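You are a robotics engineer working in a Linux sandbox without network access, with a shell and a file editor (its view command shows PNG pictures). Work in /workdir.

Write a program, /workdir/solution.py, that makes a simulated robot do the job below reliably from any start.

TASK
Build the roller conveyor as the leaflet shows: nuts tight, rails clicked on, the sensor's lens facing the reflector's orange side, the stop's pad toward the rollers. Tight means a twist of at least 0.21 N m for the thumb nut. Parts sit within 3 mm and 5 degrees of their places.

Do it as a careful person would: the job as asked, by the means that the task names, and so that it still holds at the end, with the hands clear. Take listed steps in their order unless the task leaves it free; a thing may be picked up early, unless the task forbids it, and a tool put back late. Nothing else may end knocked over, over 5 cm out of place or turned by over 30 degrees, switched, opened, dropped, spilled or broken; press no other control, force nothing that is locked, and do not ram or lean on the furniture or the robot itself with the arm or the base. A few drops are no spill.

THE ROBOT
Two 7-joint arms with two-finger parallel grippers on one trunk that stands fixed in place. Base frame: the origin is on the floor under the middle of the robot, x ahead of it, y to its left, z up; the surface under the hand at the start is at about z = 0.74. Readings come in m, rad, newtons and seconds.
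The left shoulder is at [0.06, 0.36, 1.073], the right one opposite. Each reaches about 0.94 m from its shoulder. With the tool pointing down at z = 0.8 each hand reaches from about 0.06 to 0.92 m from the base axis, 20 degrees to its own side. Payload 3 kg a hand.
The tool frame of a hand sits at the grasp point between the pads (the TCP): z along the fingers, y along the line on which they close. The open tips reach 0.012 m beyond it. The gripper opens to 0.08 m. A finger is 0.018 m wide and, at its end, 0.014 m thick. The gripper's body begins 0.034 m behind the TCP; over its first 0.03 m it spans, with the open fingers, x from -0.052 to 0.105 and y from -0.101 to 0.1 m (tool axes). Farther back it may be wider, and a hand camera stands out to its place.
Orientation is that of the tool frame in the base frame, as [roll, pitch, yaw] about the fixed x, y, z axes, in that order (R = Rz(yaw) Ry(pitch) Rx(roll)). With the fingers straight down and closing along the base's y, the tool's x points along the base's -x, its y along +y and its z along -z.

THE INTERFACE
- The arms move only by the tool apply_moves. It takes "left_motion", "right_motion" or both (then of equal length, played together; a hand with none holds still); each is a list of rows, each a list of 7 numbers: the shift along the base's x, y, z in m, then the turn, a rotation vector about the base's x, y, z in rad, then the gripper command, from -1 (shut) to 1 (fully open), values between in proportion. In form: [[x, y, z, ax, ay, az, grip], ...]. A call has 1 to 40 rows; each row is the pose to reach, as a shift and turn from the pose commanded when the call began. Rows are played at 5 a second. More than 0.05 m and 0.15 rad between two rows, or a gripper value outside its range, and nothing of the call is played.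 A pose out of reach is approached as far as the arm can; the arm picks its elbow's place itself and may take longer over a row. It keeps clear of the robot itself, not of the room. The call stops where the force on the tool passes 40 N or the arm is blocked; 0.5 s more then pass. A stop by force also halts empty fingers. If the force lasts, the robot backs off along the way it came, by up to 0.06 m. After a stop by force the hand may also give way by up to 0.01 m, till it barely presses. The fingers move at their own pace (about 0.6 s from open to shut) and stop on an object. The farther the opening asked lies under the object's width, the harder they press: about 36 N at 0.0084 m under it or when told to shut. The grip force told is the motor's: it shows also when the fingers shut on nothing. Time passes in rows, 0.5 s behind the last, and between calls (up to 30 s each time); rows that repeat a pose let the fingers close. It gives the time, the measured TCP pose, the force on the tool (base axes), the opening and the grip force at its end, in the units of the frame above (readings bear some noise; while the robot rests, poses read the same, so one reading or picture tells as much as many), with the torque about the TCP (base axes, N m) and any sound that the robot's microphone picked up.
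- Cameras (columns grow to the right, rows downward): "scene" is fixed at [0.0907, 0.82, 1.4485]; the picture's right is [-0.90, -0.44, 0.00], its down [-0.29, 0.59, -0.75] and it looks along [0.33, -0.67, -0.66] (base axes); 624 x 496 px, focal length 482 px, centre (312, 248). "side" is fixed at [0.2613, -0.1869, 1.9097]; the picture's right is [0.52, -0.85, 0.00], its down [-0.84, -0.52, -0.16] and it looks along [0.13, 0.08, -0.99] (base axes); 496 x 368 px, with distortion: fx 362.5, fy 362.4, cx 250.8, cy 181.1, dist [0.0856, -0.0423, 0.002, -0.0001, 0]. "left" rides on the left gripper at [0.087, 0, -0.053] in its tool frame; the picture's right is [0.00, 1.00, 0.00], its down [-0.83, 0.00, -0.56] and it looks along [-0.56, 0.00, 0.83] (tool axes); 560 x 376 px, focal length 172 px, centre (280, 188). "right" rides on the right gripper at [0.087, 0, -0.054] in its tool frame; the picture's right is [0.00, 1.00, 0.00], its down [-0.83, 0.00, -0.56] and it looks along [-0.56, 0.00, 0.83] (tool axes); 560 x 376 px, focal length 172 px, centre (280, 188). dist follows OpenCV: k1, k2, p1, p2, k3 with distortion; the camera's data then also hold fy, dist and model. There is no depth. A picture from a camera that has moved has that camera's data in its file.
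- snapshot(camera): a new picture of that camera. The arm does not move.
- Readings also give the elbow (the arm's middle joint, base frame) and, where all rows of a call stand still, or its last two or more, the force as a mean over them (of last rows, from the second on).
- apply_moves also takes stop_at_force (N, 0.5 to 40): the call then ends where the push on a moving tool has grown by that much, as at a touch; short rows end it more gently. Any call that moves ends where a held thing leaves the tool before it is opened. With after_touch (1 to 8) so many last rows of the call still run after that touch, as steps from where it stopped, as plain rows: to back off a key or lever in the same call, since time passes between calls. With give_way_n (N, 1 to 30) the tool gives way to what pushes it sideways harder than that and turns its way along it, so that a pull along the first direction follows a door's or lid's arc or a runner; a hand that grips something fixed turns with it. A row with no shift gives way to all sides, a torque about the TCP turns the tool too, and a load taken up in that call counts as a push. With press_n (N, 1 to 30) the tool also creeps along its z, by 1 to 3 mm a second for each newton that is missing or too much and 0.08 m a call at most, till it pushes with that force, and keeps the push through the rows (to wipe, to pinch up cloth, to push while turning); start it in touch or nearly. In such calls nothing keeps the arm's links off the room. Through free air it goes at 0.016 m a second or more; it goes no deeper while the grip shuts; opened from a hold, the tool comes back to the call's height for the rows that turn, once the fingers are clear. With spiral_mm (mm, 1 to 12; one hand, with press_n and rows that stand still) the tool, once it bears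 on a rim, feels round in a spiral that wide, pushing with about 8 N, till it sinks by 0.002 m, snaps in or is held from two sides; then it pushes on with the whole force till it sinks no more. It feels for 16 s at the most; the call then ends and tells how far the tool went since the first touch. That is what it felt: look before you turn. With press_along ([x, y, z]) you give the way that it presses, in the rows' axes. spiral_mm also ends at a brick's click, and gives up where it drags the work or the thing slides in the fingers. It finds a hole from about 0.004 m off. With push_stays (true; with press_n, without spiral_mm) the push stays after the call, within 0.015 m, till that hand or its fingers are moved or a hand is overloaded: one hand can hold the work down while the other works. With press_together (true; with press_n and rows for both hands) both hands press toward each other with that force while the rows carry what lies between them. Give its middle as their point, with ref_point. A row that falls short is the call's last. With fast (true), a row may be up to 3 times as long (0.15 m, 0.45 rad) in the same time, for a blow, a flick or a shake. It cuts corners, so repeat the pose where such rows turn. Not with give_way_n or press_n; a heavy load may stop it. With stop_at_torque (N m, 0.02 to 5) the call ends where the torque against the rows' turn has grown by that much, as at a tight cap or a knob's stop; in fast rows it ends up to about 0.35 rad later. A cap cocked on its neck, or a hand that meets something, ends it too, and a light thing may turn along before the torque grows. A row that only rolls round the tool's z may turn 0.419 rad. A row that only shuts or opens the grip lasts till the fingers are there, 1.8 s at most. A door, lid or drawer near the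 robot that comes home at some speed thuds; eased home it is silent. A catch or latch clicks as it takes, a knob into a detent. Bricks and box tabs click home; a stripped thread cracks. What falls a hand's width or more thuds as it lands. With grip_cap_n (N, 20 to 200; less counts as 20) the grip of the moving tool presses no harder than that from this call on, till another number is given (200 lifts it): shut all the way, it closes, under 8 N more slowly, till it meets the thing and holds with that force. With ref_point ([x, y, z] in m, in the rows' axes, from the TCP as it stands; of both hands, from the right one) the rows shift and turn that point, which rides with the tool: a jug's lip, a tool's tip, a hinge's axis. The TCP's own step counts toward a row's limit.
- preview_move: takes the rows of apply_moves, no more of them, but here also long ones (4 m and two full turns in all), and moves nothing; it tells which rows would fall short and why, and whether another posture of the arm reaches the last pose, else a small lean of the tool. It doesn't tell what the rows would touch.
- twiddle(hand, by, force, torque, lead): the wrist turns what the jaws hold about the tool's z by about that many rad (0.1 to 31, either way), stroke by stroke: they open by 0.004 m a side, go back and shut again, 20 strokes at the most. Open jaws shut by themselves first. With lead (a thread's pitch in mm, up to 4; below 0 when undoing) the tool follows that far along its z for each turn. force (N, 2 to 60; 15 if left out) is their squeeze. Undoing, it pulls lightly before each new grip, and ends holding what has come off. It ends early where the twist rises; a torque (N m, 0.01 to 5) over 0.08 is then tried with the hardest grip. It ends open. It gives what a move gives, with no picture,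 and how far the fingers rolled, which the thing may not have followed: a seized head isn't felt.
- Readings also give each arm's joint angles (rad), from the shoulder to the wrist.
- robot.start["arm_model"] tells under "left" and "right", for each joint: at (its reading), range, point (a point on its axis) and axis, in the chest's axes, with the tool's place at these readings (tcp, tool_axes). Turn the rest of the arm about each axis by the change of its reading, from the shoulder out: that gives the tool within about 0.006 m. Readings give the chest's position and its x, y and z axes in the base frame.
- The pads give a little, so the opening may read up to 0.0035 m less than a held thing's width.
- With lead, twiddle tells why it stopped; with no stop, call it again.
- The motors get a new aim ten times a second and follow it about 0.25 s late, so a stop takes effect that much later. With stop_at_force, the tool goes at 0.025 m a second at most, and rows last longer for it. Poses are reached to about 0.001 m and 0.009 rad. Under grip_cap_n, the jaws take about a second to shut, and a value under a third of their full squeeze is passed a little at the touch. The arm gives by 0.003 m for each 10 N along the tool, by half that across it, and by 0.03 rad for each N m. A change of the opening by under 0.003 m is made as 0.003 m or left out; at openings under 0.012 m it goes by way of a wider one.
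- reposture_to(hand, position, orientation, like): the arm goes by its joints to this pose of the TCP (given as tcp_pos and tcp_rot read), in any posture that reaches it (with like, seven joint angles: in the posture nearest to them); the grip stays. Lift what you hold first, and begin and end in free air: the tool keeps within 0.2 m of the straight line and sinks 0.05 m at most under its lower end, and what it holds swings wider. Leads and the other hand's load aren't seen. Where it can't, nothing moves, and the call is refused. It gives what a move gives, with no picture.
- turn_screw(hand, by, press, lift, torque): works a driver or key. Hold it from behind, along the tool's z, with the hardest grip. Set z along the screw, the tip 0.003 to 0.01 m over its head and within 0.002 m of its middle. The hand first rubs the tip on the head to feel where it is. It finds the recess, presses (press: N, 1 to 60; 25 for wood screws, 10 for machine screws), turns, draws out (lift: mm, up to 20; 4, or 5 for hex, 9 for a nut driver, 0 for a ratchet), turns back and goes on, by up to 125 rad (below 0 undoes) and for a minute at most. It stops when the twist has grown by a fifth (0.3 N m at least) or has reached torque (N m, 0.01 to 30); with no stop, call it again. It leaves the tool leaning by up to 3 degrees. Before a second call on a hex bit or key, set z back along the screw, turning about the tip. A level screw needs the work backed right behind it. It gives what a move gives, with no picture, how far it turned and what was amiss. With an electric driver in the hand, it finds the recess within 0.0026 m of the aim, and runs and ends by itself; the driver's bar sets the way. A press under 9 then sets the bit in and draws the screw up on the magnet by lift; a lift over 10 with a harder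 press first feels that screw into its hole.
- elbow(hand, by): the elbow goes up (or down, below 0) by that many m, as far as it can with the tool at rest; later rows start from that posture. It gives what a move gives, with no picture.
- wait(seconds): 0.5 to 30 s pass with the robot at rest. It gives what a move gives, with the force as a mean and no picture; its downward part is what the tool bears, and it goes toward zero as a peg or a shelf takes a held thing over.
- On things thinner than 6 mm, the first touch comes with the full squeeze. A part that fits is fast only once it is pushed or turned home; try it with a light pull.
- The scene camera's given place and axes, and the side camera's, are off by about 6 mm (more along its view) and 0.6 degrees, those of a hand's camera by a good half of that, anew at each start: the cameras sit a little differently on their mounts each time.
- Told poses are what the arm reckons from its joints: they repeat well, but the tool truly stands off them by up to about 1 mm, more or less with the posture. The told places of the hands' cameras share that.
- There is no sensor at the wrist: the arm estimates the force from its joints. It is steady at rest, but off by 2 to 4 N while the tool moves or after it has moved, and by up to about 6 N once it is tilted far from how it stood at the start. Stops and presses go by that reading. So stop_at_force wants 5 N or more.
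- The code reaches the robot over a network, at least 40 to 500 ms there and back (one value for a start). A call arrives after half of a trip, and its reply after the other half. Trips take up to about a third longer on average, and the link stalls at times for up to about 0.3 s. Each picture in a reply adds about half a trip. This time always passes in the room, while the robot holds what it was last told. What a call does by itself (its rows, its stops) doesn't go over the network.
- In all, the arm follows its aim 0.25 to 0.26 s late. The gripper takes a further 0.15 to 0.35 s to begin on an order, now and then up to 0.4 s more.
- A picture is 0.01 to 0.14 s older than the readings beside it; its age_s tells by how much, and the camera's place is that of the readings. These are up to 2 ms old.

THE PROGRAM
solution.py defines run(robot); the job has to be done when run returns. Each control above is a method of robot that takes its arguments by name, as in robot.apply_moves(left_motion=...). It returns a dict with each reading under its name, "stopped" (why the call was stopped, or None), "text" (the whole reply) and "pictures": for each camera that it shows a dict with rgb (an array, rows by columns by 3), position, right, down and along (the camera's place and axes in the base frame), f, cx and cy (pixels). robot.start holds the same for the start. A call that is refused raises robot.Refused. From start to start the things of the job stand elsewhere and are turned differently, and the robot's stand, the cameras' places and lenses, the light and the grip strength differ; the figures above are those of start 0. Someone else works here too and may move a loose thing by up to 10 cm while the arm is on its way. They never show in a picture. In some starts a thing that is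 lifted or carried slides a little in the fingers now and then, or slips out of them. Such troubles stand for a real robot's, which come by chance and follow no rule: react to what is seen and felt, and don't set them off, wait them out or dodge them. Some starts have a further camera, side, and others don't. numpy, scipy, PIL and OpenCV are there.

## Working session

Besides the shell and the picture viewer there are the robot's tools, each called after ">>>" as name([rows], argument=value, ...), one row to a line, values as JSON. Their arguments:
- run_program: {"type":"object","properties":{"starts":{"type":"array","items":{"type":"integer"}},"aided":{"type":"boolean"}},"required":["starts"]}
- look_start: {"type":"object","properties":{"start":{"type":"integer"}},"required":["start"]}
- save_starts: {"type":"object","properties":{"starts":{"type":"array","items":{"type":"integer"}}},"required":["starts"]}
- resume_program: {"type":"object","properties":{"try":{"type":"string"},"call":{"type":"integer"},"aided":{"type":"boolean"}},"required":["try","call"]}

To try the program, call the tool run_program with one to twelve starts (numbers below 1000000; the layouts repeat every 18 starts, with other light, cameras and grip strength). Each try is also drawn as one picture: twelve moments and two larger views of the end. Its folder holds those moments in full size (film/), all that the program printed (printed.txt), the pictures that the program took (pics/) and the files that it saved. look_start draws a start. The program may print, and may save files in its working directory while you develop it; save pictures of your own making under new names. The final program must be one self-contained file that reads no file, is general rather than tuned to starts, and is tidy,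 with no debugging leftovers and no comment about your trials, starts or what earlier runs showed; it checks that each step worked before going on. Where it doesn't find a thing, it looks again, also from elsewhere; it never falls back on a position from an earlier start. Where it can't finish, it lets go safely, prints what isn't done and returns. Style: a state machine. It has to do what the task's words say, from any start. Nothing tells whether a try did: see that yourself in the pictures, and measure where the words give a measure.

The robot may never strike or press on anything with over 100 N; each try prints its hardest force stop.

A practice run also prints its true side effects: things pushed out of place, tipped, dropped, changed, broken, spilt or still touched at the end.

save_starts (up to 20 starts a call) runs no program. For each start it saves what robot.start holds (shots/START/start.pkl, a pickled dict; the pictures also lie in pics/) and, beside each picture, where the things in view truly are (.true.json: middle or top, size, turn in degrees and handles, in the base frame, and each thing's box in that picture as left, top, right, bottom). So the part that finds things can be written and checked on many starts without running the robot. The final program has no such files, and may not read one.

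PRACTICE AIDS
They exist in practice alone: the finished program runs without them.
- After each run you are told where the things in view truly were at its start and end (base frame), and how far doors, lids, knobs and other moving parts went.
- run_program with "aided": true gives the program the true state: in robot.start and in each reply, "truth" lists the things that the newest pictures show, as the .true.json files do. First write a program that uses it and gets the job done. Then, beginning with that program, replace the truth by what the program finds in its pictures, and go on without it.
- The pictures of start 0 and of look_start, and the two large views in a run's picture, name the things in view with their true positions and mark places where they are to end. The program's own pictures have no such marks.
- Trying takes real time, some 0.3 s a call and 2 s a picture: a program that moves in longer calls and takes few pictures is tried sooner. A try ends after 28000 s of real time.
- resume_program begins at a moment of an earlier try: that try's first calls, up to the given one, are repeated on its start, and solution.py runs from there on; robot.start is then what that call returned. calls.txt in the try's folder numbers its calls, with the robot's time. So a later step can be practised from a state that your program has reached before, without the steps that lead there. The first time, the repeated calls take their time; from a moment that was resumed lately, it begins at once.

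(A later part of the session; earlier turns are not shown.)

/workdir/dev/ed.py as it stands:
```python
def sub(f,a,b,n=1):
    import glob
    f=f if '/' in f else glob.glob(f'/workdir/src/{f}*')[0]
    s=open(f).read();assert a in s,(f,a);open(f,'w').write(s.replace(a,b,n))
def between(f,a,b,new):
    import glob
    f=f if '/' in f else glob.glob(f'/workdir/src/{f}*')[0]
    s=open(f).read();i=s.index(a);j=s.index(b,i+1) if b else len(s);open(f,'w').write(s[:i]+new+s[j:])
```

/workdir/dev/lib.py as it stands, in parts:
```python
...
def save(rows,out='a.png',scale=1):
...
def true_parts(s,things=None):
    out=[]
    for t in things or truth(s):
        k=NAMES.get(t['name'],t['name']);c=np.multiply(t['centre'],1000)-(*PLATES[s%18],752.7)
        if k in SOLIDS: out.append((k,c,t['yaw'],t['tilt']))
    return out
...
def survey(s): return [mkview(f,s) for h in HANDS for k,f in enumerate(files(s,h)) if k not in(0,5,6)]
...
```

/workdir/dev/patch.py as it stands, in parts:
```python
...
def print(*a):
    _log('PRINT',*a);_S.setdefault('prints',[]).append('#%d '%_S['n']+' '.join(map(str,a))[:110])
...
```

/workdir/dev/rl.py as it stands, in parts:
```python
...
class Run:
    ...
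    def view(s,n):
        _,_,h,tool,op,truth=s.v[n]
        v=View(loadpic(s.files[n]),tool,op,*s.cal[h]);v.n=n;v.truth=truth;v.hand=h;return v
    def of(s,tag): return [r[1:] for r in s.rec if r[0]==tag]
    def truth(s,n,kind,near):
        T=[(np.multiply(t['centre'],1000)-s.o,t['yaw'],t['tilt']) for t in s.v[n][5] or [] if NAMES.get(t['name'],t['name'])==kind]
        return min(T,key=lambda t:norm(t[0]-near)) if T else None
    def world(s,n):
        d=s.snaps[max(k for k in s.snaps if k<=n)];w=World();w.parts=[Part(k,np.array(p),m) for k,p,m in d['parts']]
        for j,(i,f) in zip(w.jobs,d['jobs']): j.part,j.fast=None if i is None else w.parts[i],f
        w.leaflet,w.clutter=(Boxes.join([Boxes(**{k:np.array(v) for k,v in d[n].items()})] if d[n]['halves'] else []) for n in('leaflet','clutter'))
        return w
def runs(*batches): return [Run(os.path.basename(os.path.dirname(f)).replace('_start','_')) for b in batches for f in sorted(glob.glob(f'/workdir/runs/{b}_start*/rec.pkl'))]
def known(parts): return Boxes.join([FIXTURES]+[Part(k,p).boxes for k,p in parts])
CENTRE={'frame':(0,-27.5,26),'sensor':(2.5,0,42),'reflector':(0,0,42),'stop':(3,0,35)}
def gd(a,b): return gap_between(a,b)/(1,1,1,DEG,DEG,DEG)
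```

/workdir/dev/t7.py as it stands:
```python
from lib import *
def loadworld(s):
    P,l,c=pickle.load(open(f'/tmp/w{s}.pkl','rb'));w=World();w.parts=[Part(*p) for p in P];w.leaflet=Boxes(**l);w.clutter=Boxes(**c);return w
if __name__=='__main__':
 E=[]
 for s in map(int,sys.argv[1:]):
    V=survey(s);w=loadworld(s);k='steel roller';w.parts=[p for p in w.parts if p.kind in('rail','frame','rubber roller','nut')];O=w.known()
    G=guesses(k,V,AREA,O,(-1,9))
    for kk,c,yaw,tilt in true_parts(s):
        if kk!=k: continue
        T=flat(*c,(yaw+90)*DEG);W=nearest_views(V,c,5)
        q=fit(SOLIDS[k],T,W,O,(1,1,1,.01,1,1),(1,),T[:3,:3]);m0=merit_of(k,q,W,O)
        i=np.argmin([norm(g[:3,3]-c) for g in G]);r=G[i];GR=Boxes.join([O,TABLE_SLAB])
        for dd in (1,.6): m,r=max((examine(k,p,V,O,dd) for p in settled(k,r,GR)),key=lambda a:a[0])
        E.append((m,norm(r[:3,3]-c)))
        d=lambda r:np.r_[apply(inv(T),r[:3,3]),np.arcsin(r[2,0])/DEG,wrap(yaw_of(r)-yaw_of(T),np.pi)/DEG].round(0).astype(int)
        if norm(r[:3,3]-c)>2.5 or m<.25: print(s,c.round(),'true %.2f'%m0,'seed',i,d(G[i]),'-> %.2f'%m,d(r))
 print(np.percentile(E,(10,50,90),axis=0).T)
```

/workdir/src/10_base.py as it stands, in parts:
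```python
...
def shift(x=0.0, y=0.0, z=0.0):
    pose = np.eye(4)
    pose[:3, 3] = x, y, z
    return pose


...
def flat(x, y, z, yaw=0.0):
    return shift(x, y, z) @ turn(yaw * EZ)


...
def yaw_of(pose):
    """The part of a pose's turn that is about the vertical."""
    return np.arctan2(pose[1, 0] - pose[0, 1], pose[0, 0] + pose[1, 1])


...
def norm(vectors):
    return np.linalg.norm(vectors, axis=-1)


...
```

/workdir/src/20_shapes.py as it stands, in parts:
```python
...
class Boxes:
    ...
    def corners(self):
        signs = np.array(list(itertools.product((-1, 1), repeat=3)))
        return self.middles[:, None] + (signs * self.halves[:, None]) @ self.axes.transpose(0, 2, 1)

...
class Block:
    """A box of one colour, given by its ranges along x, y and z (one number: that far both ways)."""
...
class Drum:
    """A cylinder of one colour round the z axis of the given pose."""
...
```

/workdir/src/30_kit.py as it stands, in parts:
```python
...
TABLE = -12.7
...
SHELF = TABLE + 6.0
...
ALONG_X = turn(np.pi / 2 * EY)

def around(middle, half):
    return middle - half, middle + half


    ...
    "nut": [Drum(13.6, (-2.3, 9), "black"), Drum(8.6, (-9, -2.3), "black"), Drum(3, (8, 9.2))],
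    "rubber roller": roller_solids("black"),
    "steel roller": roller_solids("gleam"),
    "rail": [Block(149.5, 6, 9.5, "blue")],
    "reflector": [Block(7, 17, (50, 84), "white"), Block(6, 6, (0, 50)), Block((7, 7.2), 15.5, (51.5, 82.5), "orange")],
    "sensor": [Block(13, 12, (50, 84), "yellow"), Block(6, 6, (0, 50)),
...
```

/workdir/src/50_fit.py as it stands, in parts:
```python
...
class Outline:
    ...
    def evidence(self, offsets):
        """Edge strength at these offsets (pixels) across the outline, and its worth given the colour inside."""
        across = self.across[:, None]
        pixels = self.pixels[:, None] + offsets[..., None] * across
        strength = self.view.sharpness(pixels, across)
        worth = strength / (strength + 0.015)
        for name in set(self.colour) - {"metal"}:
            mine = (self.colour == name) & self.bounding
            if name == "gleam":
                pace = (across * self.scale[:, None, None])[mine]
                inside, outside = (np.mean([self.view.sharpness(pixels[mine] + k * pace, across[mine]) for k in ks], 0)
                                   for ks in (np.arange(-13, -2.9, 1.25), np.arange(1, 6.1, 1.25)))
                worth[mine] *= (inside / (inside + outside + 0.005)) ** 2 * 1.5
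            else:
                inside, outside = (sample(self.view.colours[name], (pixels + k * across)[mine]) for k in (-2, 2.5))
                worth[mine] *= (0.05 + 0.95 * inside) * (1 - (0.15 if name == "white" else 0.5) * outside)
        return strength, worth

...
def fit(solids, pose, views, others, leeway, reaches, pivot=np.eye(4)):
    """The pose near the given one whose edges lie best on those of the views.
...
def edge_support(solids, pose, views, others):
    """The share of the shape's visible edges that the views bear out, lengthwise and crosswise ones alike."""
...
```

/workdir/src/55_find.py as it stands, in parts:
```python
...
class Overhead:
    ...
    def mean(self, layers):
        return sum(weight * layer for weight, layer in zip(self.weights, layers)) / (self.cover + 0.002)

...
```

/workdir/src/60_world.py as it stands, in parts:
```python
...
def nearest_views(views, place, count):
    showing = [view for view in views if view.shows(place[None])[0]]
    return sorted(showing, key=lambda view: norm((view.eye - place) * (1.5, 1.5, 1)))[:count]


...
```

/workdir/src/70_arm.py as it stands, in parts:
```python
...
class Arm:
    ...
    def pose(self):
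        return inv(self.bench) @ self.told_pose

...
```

View /workdir/v/a.png

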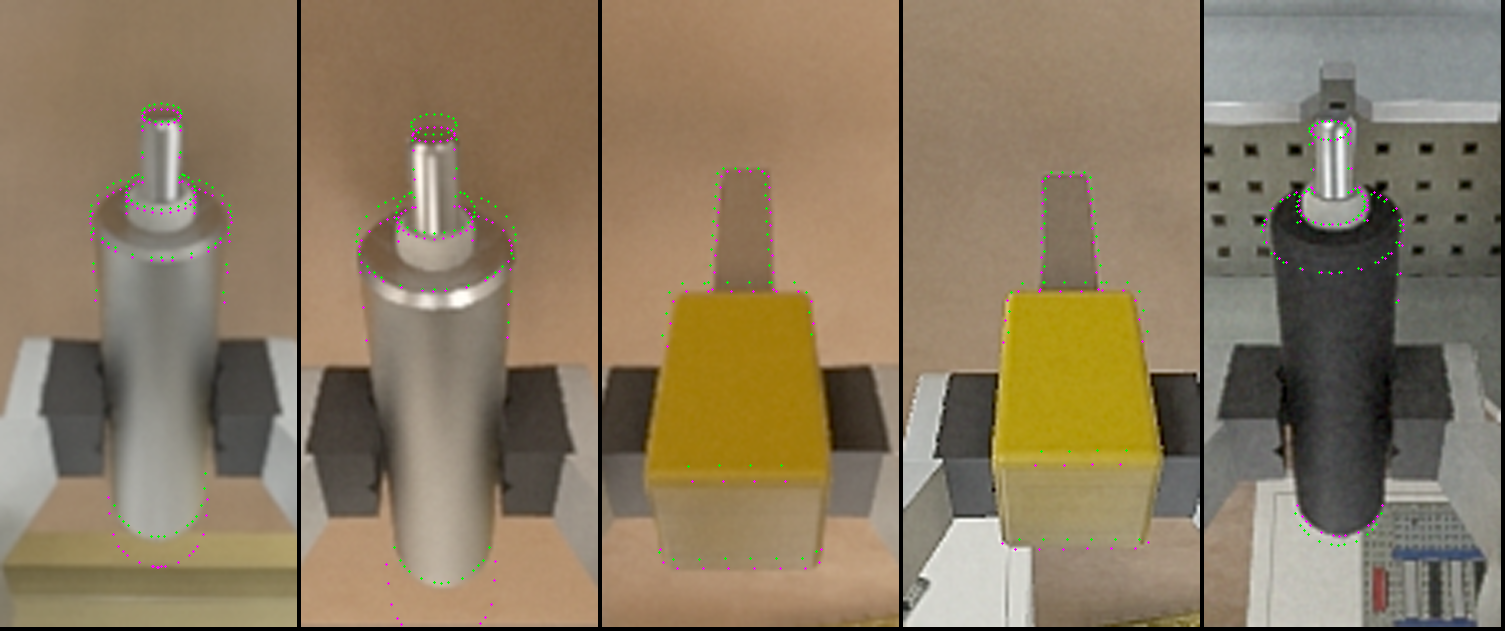

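```bash
cd /workdir/dev; cat > t12.py <<'EOF'
from rl import *
from t7 import loadworld
kind=sys.argv[1]
C=[]
for s in range(1,18,2):
    w=loadworld(s);V=survey(s);p=next(p for p in w.parts if p.kind==kind);t=next(t for t in true_parts(s) if t[0]==kind)
    if t[3]>1: continue
    z=min((TABLE,SHELF,0),key=lambda z:abs(z-t[1][2]+CENTRE[kind][2]));print('%.1f'%(p.pose[2,3]-z),end=' ')
    C.append((flat(*p.pose[:2,3],z,yaw_of(p.pose)),nearest_views(V,p.middle,4),w.known(p)))
for r in runs('015','016'):
    for st,k,p0,ns,doubt,p,m,parts in r.of('sight'):
        if k==kind and m>.25 and (t:=r.truth(ns[-1],k,p[:3,3])) and norm((t[0]-p[:3,3])[:2])<6 and t[2]<1 and len(C)<18:
            z=min((TABLE,SHELF,0),key=lambda z:abs(z-t[0][2]+CENTRE[kind][2]));print('%.1f'%(p[2,3]-z),end=' ')
            C.append((flat(*p[:2,3],z,yaw_of(p)),[r.view(n) for n in ns],known(parts)))
def opt(make,x,steps):
    def sc(x):
        S=make(*x);return np.mean([edge_support(S,fit(S,q,V,O,(2,2,.02,.02,.02,3),(1.5,1)),V,O) for q,V,O in C])
    x=np.array(x,float);b=sc(x);print(x,b)
    for f in (1,.5):
        for i,s in enumerate(steps):
            for sg in (-1,1):
                while s:
                    y=x.copy();y[i]+=sg*s*f;c=sc(y)
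                    if c>b: x,b=y,c
                    else: break
    S=make(*x);print(x,b,np.array([fit(S,q,V,O,(3,3,3,.2,.2,5),(3,2,1.2))[2,3]-q[2,3] for q,V,O in C]).round(1))
if kind=='reflector': opt(lambda a,b,lo,hi,c,l2,h2:[Block(a,b,(lo,hi),"white"),Block(6,6,(0,lo)),Block((a,a+.2),c,(l2,h2),"orange")],(7,17,50,84,15.5,51.5,82.5),[.6]*7)
if kind=='sensor': opt(lambda a,b,lo,hi,r,e,z,r2:[Block(a,b,(lo,hi),"yellow"),Block(6,6,(0,lo)),Drum(r,(a,e),"dark",shift(z=z)@ALONG_X),Drum(r2,(e,e+.5),"red",shift(z=z)@ALONG_X)],(13,12,50,84,9.5,17.5,69,7),[.6]*8)
if kind=='stop': opt(lambda a,b,lo,hi,e,c,l2,h2:[Block(a,b,(lo,hi),"red"),Block(6,6,(0,lo)),Block((a,e),c,(l2,h2),"dark")],(8,27,40,70,14,23,47,67),[.6]*8)
EOF
python3 t12.py reflector >/tmp/o1 & python3 t12.py sensor; python3 t12.py stop; wait; cat /tmp/o1
```

```text
-0.6 0.1 -0.7 -1.0 -1.2 -0.6 -1.2 -0.5 -0.1 -2.3 -2.5 -3.2 -1.4 [13.  12.  50.  84.   9.5 17.5 69.   7. ] 0.41468798923762046
[12.7 11.7 51.2 83.1  8.9 17.8 67.8  7. ] 0.5631847862222394 [ 0.1  0.2  0.1 -0.4 -0.   0.4 -0.3  0.4  0.3 -0.2  0.1 -0.9 -0.3]
-0.0 -0.7 0.8 -0.4 -0.3 -0.6 -0.3 -0.6 -0.9 -1.4 -0.9 [ 8. 27. 40. 70. 14. 23. 47. 67.] 0.3899247108877564
[ 7.7 26.4 40.9 69.4 13.4 22.4 46.7 65.2] 0.5370941011634247 [-0.1  0.   0.  -0.1  0.1 -0.1 -0.2  0.2 -0.3 -0.3 -0.1]
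-0.9 -0.4 -0.7 -0.4 1.0 -0.6 -0.0 -0.5 -0.4 -2.3 -2.5 -2.0 -2.9 -2.9 [ 7.  17.  50.  84.  15.5 51.5 82.5] 0.44824722279359547
[ 6.7 16.7 50.9 83.1 14.9 51.5 81.6] 0.5364357726797041 [-0.2  0.4 -0.2  0.1  0.5 -0.1  0.7  0.4  0.2 -0.3  0.2  0.3 -0.1 -0.8]
```

```bash
cd /workdir/dev; python3 - <<'EOF'
from ed import *
between('30','    "reflector": [Block','}\nPOSTS','''    "reflector": [Block(6.7, 16.7, (51, 83.1), "white"), Block(6, 6, (0, 51)),
                  Block((6.7, 6.9), 15, (51.7, 81.7), "orange")],
    "sensor": [Block(12.7, 11.7, (51, 83.1), "yellow"), Block(6, 6, (0, 51)),
               Drum(9, (12.7, 17.8), "dark", LENS), Drum(7, (17.8, 18.3), "red", LENS)],
    "stop": [Block(7.7, 26.5, (41, 69.3), "red"), Block(6, 6, (0, 41)), Block((7.7, 13.5), 22.5, (46.7, 65.3), "dark")],
''')
sub('30','''

def around(''','''LENS = shift(z=68) @ ALONG_X


def around(''')
sub('50','''            if name == "gleam":
''','''            if name == "gleam":
                mine &= self.scale.max() < 2
''')
from t9 import *
from rl import *
r=Run('016_9');w=r.world(999)
print([(p.kind,p.pose[:3,3].round(),round(p.merit,2)) for p in w.loose if p.kind=='rubber roller'])
print(w.clutter.middles,w.clutter.halves,w.clutter.corners()[:,::2,:2].round())
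ns=list(r.v)[-3:];p=[p for p in w.loose if p.kind=='rubber roller'][0]
save([[r.view(n).rgb for n in ns[:2]]])
EOF
```

```text
[('rubber roller', array([ 206., -287.,   -2.]), 0.5)]
[[ 316.5  -419.5    19.8 ]
 [ 367.77  442.95   19.8 ]] [[103.5   73.5   32.5 ]
 [ 33.19 121.58  32.5 ]] [[[ 390. -523.]
  [ 243. -523.]
  [ 390. -316.]
  [ 243. -316.]]

 [[ 378.  317.]
  [ 295.  546.]
  [ 441.  340.]
  [ 357.  569.]]]
```

View /workdir/v/a.png

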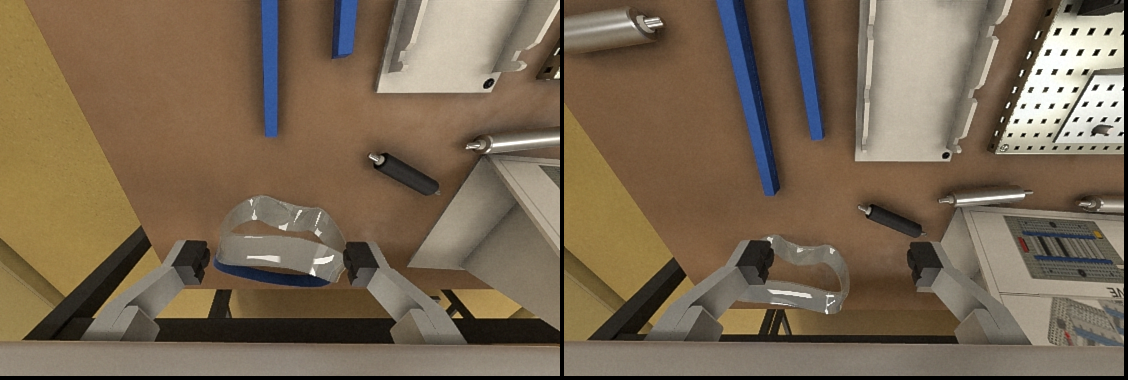

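```bash
cd /workdir && wc -l src/*.py && cat src/10_base.py src/20_shapes.py src/30_kit.py
```

```text
  107 src/10_base.py
  169 src/20_shapes.py
  114 src/30_kit.py
  108 src/40_view.py
  113 src/45_plate.py
  187 src/50_fit.py
  159 src/55_find.py
  163 src/60_world.py
  193 src/70_arm.py
  264 src/80_plan.py
  354 src/90_machine.py
 1931 total
import collections
import functools
import itertools

import cv2
import numpy as np
from scipy import ndimage
from scipy.optimize import least_squares
from scipy.spatial import cKDTree
from scipy.spatial.transform import Rotation
from scipy.stats import theilslopes

DEG = np.pi / 180
EX, EY, EZ = np.eye(3)
HANDS = ("left", "right")


class StepFailed(Exception):
    """A step did not work out; the state machine looks again and retries."""


# ---------------------------------------------------------------- poses (4 x 4)

def shift(x=0.0, y=0.0, z=0.0):
    pose = np.eye(4)
    pose[:3, 3] = x, y, z
    return pose


def turn(vector):
    pose = np.eye(4)
    pose[:3, :3] = cv2.Rodrigues(np.array(vector, float))[0]
    return pose


def flat(x, y, z, yaw=0.0):
    return shift(x, y, z) @ turn(yaw * EZ)


def inv(pose):
    back = np.eye(4)
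    back[:3, :3] = pose[:3, :3].T
    back[:3, 3] = -pose[:3, :3].T @ pose[:3, 3]
    return back


def apply(pose, points):
    return np.asarray(points, float) @ pose[:3, :3].T + pose[:3, 3]


def place_of(pose):
    return pose[:3, 3].copy()


def turn_of(pose):
    return Rotation.from_matrix(pose[:3, :3]).as_rotvec()


def yaw_of(pose):
    """The part of a pose's turn that is about the vertical."""
    return np.arctan2(pose[1, 0] - pose[0, 1], pose[0, 0] + pose[1, 1])


def nudged(pose, step):
    """The pose shifted by step[:3] and turned by step[3:] about its own origin, in base axes."""
    out = turn(step[3:6]) @ pose
    out[:3, 3] = pose[:3, 3] + step[:3]
    return out


def gap_between(start, goal):
    """The step that nudges start onto goal."""
    return np.r_[goal[:3, 3] - start[:3, 3], turn_of(goal @ inv(start))]


def raised(pose, by):
    return shift(z=by) @ pose


def swivelled(pose, angle):
    return nudged(pose, np.r_[0, 0, 0, 0, 0, angle])


def wrap(angle, period=2 * np.pi):
    return (angle + period / 2) % period - period / 2


def norm(vectors):
    return np.linalg.norm(vectors, axis=-1)


def unit(vectors):
    return vectors / (norm(vectors)[..., None] + 1e-12)


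def level_grid(low, high, z, step):
    """Points that cover a level rectangle, as rows (x) by columns (y)."""
    x, y = np.meshgrid(np.arange(low[0], high[0], step), np.arange(low[1], high[1], step), indexing="ij")
    return np.stack([x, y, np.full(x.shape, float(z))], -1)


DOWN = turn(np.pi * EY)


def tool_pose(place, yaw=0.0, pitch=0.0, roll=0.0):
    """Fingers down; at yaw 0 the camera is on the robot's side; pitch swings the fingers toward it."""
    return flat(*place, yaw) @ turn(pitch * EY) @ turn(roll * EX) @ DOWN


# ---------------------------------------------------------------- solids

CLOSE_UP = 140.0


class Boxes:
    """A set of oriented boxes: the form in which things hide and hinder each other."""

    def __init__(self, middles, axes, halves):
        self.middles, self.axes, self.halves = middles, axes, halves

    @staticmethod
    def join(sets):
        sets = list(sets) + [Boxes(np.zeros((0, 3)), np.zeros((0, 3, 3)), np.zeros((0, 3)))]
        return Boxes(*(np.concatenate(column) for column in zip(*((s.middles, s.axes, s.halves) for s in sets))))

    def __getitem__(self, which):
        return Boxes(self.middles[which], self.axes[which], self.halves[which])

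    def moved(self, pose):
        return Boxes(apply(pose, self.middles), pose[:3, :3] @ self.axes, self.halves)

    def grown(self, by):
        return Boxes(self.middles, self.axes, self.halves + by)

    def corners(self):
        signs = np.array(list(itertools.product((-1, 1), repeat=3)))
        return self.middles[:, None] + (signs * self.halves[:, None]) @ self.axes.transpose(0, 2, 1)

    def spans(self):
        return (np.abs(self.axes) @ self.halves[..., None])[..., 0]

    def lowest(self):
        return (self.middles - self.spans())[:, 2].min()

    def highest(self):
        return (self.middles + self.spans())[:, 2].max()

    def clearance(self, other, most=15.0):
        """The least distance to the other set (separating axes); negative where they overlap."""
        apart = np.abs(self.middles[:, None] - other.middles) - self.spans()[:, None] - other.spans()
        mine, theirs = np.nonzero(apart.max(2) < most)
        if not len(mine):
            return most
        a, b = self[mine], other[theirs]
        rows_a, rows_b = a.axes.transpose(0, 2, 1), b.axes.transpose(0, 2, 1)
        crossed = np.cross(rows_a[:, :, None], rows_b[:, None]).reshape(-1, 9, 3)
        crossed = np.where(norm(crossed)[..., None] > 1e-3, unit(crossed), EZ)
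        ways = np.concatenate([rows_a, rows_b, crossed], 1)
        gaps = np.abs(ways @ (a.middles - b.middles)[..., None])
        gaps -= np.abs(ways @ a.axes) @ a.halves[..., None] + np.abs(ways @ b.axes) @ b.halves[..., None]
        return min(most, gaps.max(1).min())

    def entries(self, eye, rays):
        """For each box and ray: after how many lengths the ray enters the box, or infinity."""
        start = (eye - self.middles)[:, None] @ self.axes
        pace = 1 / (rays @ self.axes + 1e-9)
        middle, half = -start * pace, self.halves[:, None] * np.abs(pace)
        enter, leave = (middle - half).max(2), (middle + half).min(2)
        return np.where((enter < leave) & (leave > 0), enter, np.inf)

    def tops(self, points):
        """The height of the first box that lies straight below each point."""
        start, pace = (points - self.middles[:, None]) @ self.axes, 1 / (1e-9 - self.axes[:, 2:])
        middle, half = -start * pace, self.halves[:, None] * np.abs(pace)
        enter, leave = (middle - half).max(2), (middle + half).min(2)
        return points[:, 2] - np.where((enter < leave) & (enter > 0), enter, 999).min(0)

    def hide(self, points, eye):
        """Which of the points lie behind or inside a box, seen from the eye."""
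        low, high = np.r_[points, [eye]].min(0), np.r_[points, [eye]].max(0)
        near = self[((self.middles + self.spans() > low) & (self.middles - self.spans() < high)).all(1)]
        return (near.entries(eye, points - eye) < 1).any(0)


class Block:
    """A box of one colour, given by its ranges along x, y and z (one number: that far both ways)."""

    def __init__(self, x, y, z, colour="metal"):
        ranges = np.array([(-r, r) if np.isscalar(r) else sorted(r) for r in (x, y, z)], float)
        middle, half = ranges.mean(1), np.diff(ranges)[:, 0] / 2
        self.colour, self.flank = colour, 0.0
        self.boxes = Boxes(middle[None], np.eye(3)[None], half[None])

    def rims(self):
        middle, half, axes = self.boxes.middles[0], self.boxes.halves[0], np.eye(3)
        rows = []
        for k, s, t in itertools.product(range(3), (-1, 1), (-1, 1)):
            one, two = s * axes[k - 1], t * axes[k - 2]
            for along in spread(half[k]):
                rows.append([middle + (one + two) * half + along * axes[k], axes[k], one, two])
        return np.array(rows).reshape(-1, 4, 3)

    def edges(self, eye):
        """Points on the edges, each with its direction and the normals of the two faces that meet there."""
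        return self.rims


class Sieve(Block):
    """A metal block with a grid of holes, given by their places along x and along y."""

    def __init__(self, x, y, z, holes):
        super().__init__(x, y, z)
        corners = self.boxes.corners()[0]
        self.face = level_grid(corners[0] - 6, corners[-1] + 6, corners[-1, 2], 1.0)
        self.holes = np.array([(*place, corners[-1, 2]) for place in itertools.product(*holes)])


class Drum:
    """A cylinder of one colour round the z axis of the given pose."""

    def __init__(self, radius, z, colour="metal", pose=np.eye(4)):
        self.radius, self.colour, self.flank = radius, colour, 0.2 * radius * (colour in ("metal", "gleam"))
        low, high = (-z, z) if np.isscalar(z) else sorted(z)
        self.pose, self.half = pose @ shift(z=(low + high) / 2), (high - low) / 2
        slab = Block(radius, 0.3 * radius, self.half).boxes
        self.boxes = Boxes.join(slab.moved(self.pose @ turn(k * np.pi / 4 * EZ)) for k in range(4))
        angles = np.linspace(0, 2 * np.pi, 2 * int(4 + 2 * radius), endpoint=False)
        self.rims = np.array([[radius * out + self.half * end, np.cross(EZ, out), out, end]
                              for end in (EZ, -EZ) for out in np.c_[np.cos(angles), np.sin(angles), 0 * angles]])

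    def edges(self, eye):
        toward = apply(inv(self.pose), eye) * (1, 1, 0)
        rows = [self.rims[::1 if norm(eye) < CLOSE_UP else 2]]
        if norm(toward) > self.radius:
            grazing = np.arccos(self.radius / norm(toward))
            for sign in (-1, 1):
                angles = np.arctan2(toward[1], toward[0]) + sign * grazing + np.array([0, -0.1, 0.1])
                out, one, two = np.c_[np.cos(angles), np.sin(angles), 0 * angles]
                side = np.tile([self.radius * out, EZ, one, two], (len(spread(self.half)), 1, 1))
                side[:, 0, 2] = spread(self.half)
                rows.append(side)
        rows = np.concatenate(rows) @ self.pose[:3, :3].T
        rows[:, 0] += self.pose[:3, 3]
        return rows


def spread(half):
    """Evenly spaced places along an edge; long edges are sampled more thinly."""
    count = int(round((2 * half) ** 0.7 / 1.6))
    return ((np.arange(count) + 0.5) * 2 / max(count, 1) - 1) * half


def boxes_of(solids):
    return Boxes.join(solid.boxes for solid in solids)


NOTHING = Boxes.join([])


# ---------------------------------------------------------------- the gripper, in its tool frame

TIP = 12.0
FULL_OPENING = 80.0
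CAMERA_PLACE = np.array([87.0, 0.0, -53.5])
HAND = boxes_of([
    Block(24, 101, (-100, -34)), Block(32, 45, (-110, -42)), Block((-53, -28), 18, (-83, -42)),
    Block((72, 110), 16, (-85, -46)), Block((25, 80), 8, (-100, -66)), Block(46, 46, (-290, -105))])


@functools.lru_cache(maxsize=None)
def fingers(opening):
    half = opening / 2
    steps = ((9, 0, 15, (-1, TIP)), (9.5, 0, 18, (-7, -1)), (10.5, 5, 22, (-14, -7)), (10.5, 5, 26.5, (-34, -14)))
    return boxes_of(Block(x, (s * (half + inner), s * (half + outer)), z)
                    for s in (-1, 1) for x, inner, outer, z in steps)


# ---------------------------------------------------------------- the kit

PITCH = 12.7
PLATE_HOLES = np.array([18, 31])
SURFACE = 740.0
TABLE = -12.7
TABLE_TOP = ((-255, -610), (430, 620))
TABLE_TO_GREY = np.exp([0, 0.22, 0.48])
WALL_X, WALL_HEIGHT, FLANGE = 45.0, 52.0, 3.2
STUD_X, STUD_HEIGHT, PIN_Y = 88.9, 15.0, 114.3
SLOTS = (np.arange(8) - 3.5) * 35.0
AXLE_HEIGHT, RAIL_HEIGHT = 35.0, 54.5
NUT_CAUGHT, NUT_TIGHT = 18.4, 12.3
SOCKET_HEIGHT = 15.0
PLATE_SOCKETS = ((-60, 172), (60, 172), (0, -172))
HOLDER_SOCKETS = ((-175, -130), (-175, -70), (-175, -10))
SHELF = TABLE + 6.0
LEAFLET_LEAN = 30 * DEG
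CLUTTER_HEIGHT = 65.0
ALONG_X = turn(np.pi / 2 * EY)
LENS = shift(z=68) @ ALONG_X


def around(middle, half):
    return middle - half, middle + half


def row(count, middle=0.0):
    return middle + (np.arange(count) - (count - 1) / 2) * PITCH


def slotted_wall(x, y, levels, slots):
    """levels: the heights of the wall's foot, of its slots' bottoms and of its top."""
    teeth = np.r_[x[0], np.c_[slots - 3.5, slots + 3.5].ravel(), x[1]].reshape(-1, 2)
    return [Block(x, around(y, 2), levels[:2])] + [Block(tooth, around(y, 2), levels[1:]) for tooth in teeth]


def roller_solids(colour):
    return [Drum(10, 37.4, colour, ALONG_X)] + [Drum(radius, (s * 37.4, s * end), "metal", ALONG_X)
                                                 for s in (-1, 1) for radius, end in ((4.8, 41.3), (2.5, 53))]


SOLIDS = {
    "frame": [Sieve(146.05, (-57, -2), (0, FLANGE), (row(23), row(4, -28.85))),
              *slotted_wall((-146.05, 146.05), 0, (0, 32, WALL_HEIGHT), SLOTS)],
    "nut": [Drum(13.6, (-2.3, 9), "black"), Drum(8.6, (-9, -2.3), "black"), Drum(3, (8, 9.2))],
    "rubber roller": roller_solids("black"),
    "steel roller": roller_solids("gleam"),
    "rail": [Block(149.5, 6, 9.5, "blue")],
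    "reflector": [Block(6.7, 16.7, (51, 83.1), "white"), Block(6, 6, (0, 51)),
                  Block((6.7, 6.9), 15, (51.7, 81.7), "orange")],
    "sensor": [Block(12.7, 11.7, (51, 83.1), "yellow"), Block(6, 6, (0, 51)),
               Drum(9, (12.7, 17.8), "dark", LENS), Drum(7, (17.8, 18.3), "red", LENS)],
    "stop": [Block(7.7, 26.5, (41, 69.3), "red"), Block(6, 6, (0, 41)), Block((7.7, 13.5), 22.5, (46.7, 65.3), "dark")],
}
POSTS = ("reflector", "sensor", "stop")
ROLLERS = ("rubber roller", "steel roller")
LYING = ("rail", "nut", *ROLLERS)
ATTITUDES = {kind: [np.eye(4)] for kind in SOLIDS} | {
    kind: [np.eye(4), turn(np.pi * EX)] + [ALONG_X @ turn(k * np.pi / 2 * EZ) for k in range(4)] for kind in POSTS}
PLATE = Sieve(*PLATE_HOLES * PITCH / 2, (TABLE, 0), map(row, PLATE_HOLES))
FIXTURES = boxes_of(
    [PLATE]
    + [Drum(3.7, (0, 11), pose=shift(x, y)) for x in (-STUD_X, STUD_X) for y in (-PIN_Y, PIN_Y)]
    + [Drum(2.5, (0, STUD_HEIGHT), pose=shift(x)) for x in (-STUD_X, STUD_X)]
    + [Block(around(x, 9.5), around(y, 9.5), (0, SOCKET_HEIGHT), "black") for x, y in PLATE_SOCKETS]
    + [Block(around(-175, 20), (-160, 20), (TABLE, SHELF))]
    + [Block(around(x, 9.5), around(y, 9.5), (SHELF, SHELF + SOCKET_HEIGHT)) for x, y in HOLDER_SOCKETS]
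    + [Block((-205, 125), around(-288, 52), (TABLE, SHELF))]
    + [block for y in around(-288, 45)
       for block in slotted_wall((-190, 110), y, SHELF + np.array([0, 11, 19]), np.arange(-180, 101, 40))])
TABLE_SLAB = Block(*zip(*TABLE_TOP), (TABLE - 30, TABLE)).boxes
CONVEYOR = Block(104, 152, (0, 64)).boxes


# ---------------------------------------------------------------- the leaflet's steps

class Job:
    """One part to be fitted. It is let go `drop` above its seat; nuts and rails are then made fast."""

    def __init__(self, name, kind, seat, drop=0.0):
        self.name, self.kind, self.seat, self.drop = name, kind, seat, drop
        self.part, self.fast, self.failures = None, False, 0

    def takes(self, part):
        """Whether the part sits in this job's place."""
        if part.kind != self.kind:
            return False
        off = place_of(part.pose) - place_of(self.seat)
        if self.kind == "nut":
            return norm(off[:2]) < 3 and off[2] < self.drop + 2.5 and part.pose[2, 2] > np.cos(8 * DEG)
        axes = np.diag(part.pose.T @ self.seat)[:3]
        return norm(off) < 3 and (abs(axes[0]) if self.kind in LYING else axes.min()) > np.cos(5 * DEG)

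    @property
    def done(self):
        return self.part is not None and (self.fast or self.kind not in ("nut", "rail"))


def leaflet_jobs():
    sides = (("far", 1), ("near", -1))
    rubber_slots = (1, 3)
    jobs = [Job(f"{name} frame", "frame", flat(side * WALL_X, 0, 0, side * np.pi / 2)) for name, side in sides]
    jobs += [Job(f"{name} nut", "nut", shift(side * STUD_X, 0, NUT_TIGHT), NUT_CAUGHT - NUT_TIGHT)
             for name, side in sides]
    jobs += [Job(f"{kind} in slot {slot + 1}", kind, shift(0, SLOTS[slot], AXLE_HEIGHT), 13.0)
             for kind in ROLLERS for slot in reversed(range(len(SLOTS)))
             if (slot in rubber_slots) == (kind == "rubber roller")]
    jobs += [Job(f"{name} rail", "rail", flat(side * WALL_X, 0, RAIL_HEIGHT, np.pi / 2)) for name, side in sides]
    near, far, end = PLATE_SOCKETS
    return jobs + [Job("reflector", "reflector", flat(*far, 0, np.pi)), Job("sensor", "sensor", flat(*near, 0, 0)),
                   Job("stop", "stop", flat(*end, 0, np.pi / 2))]
```

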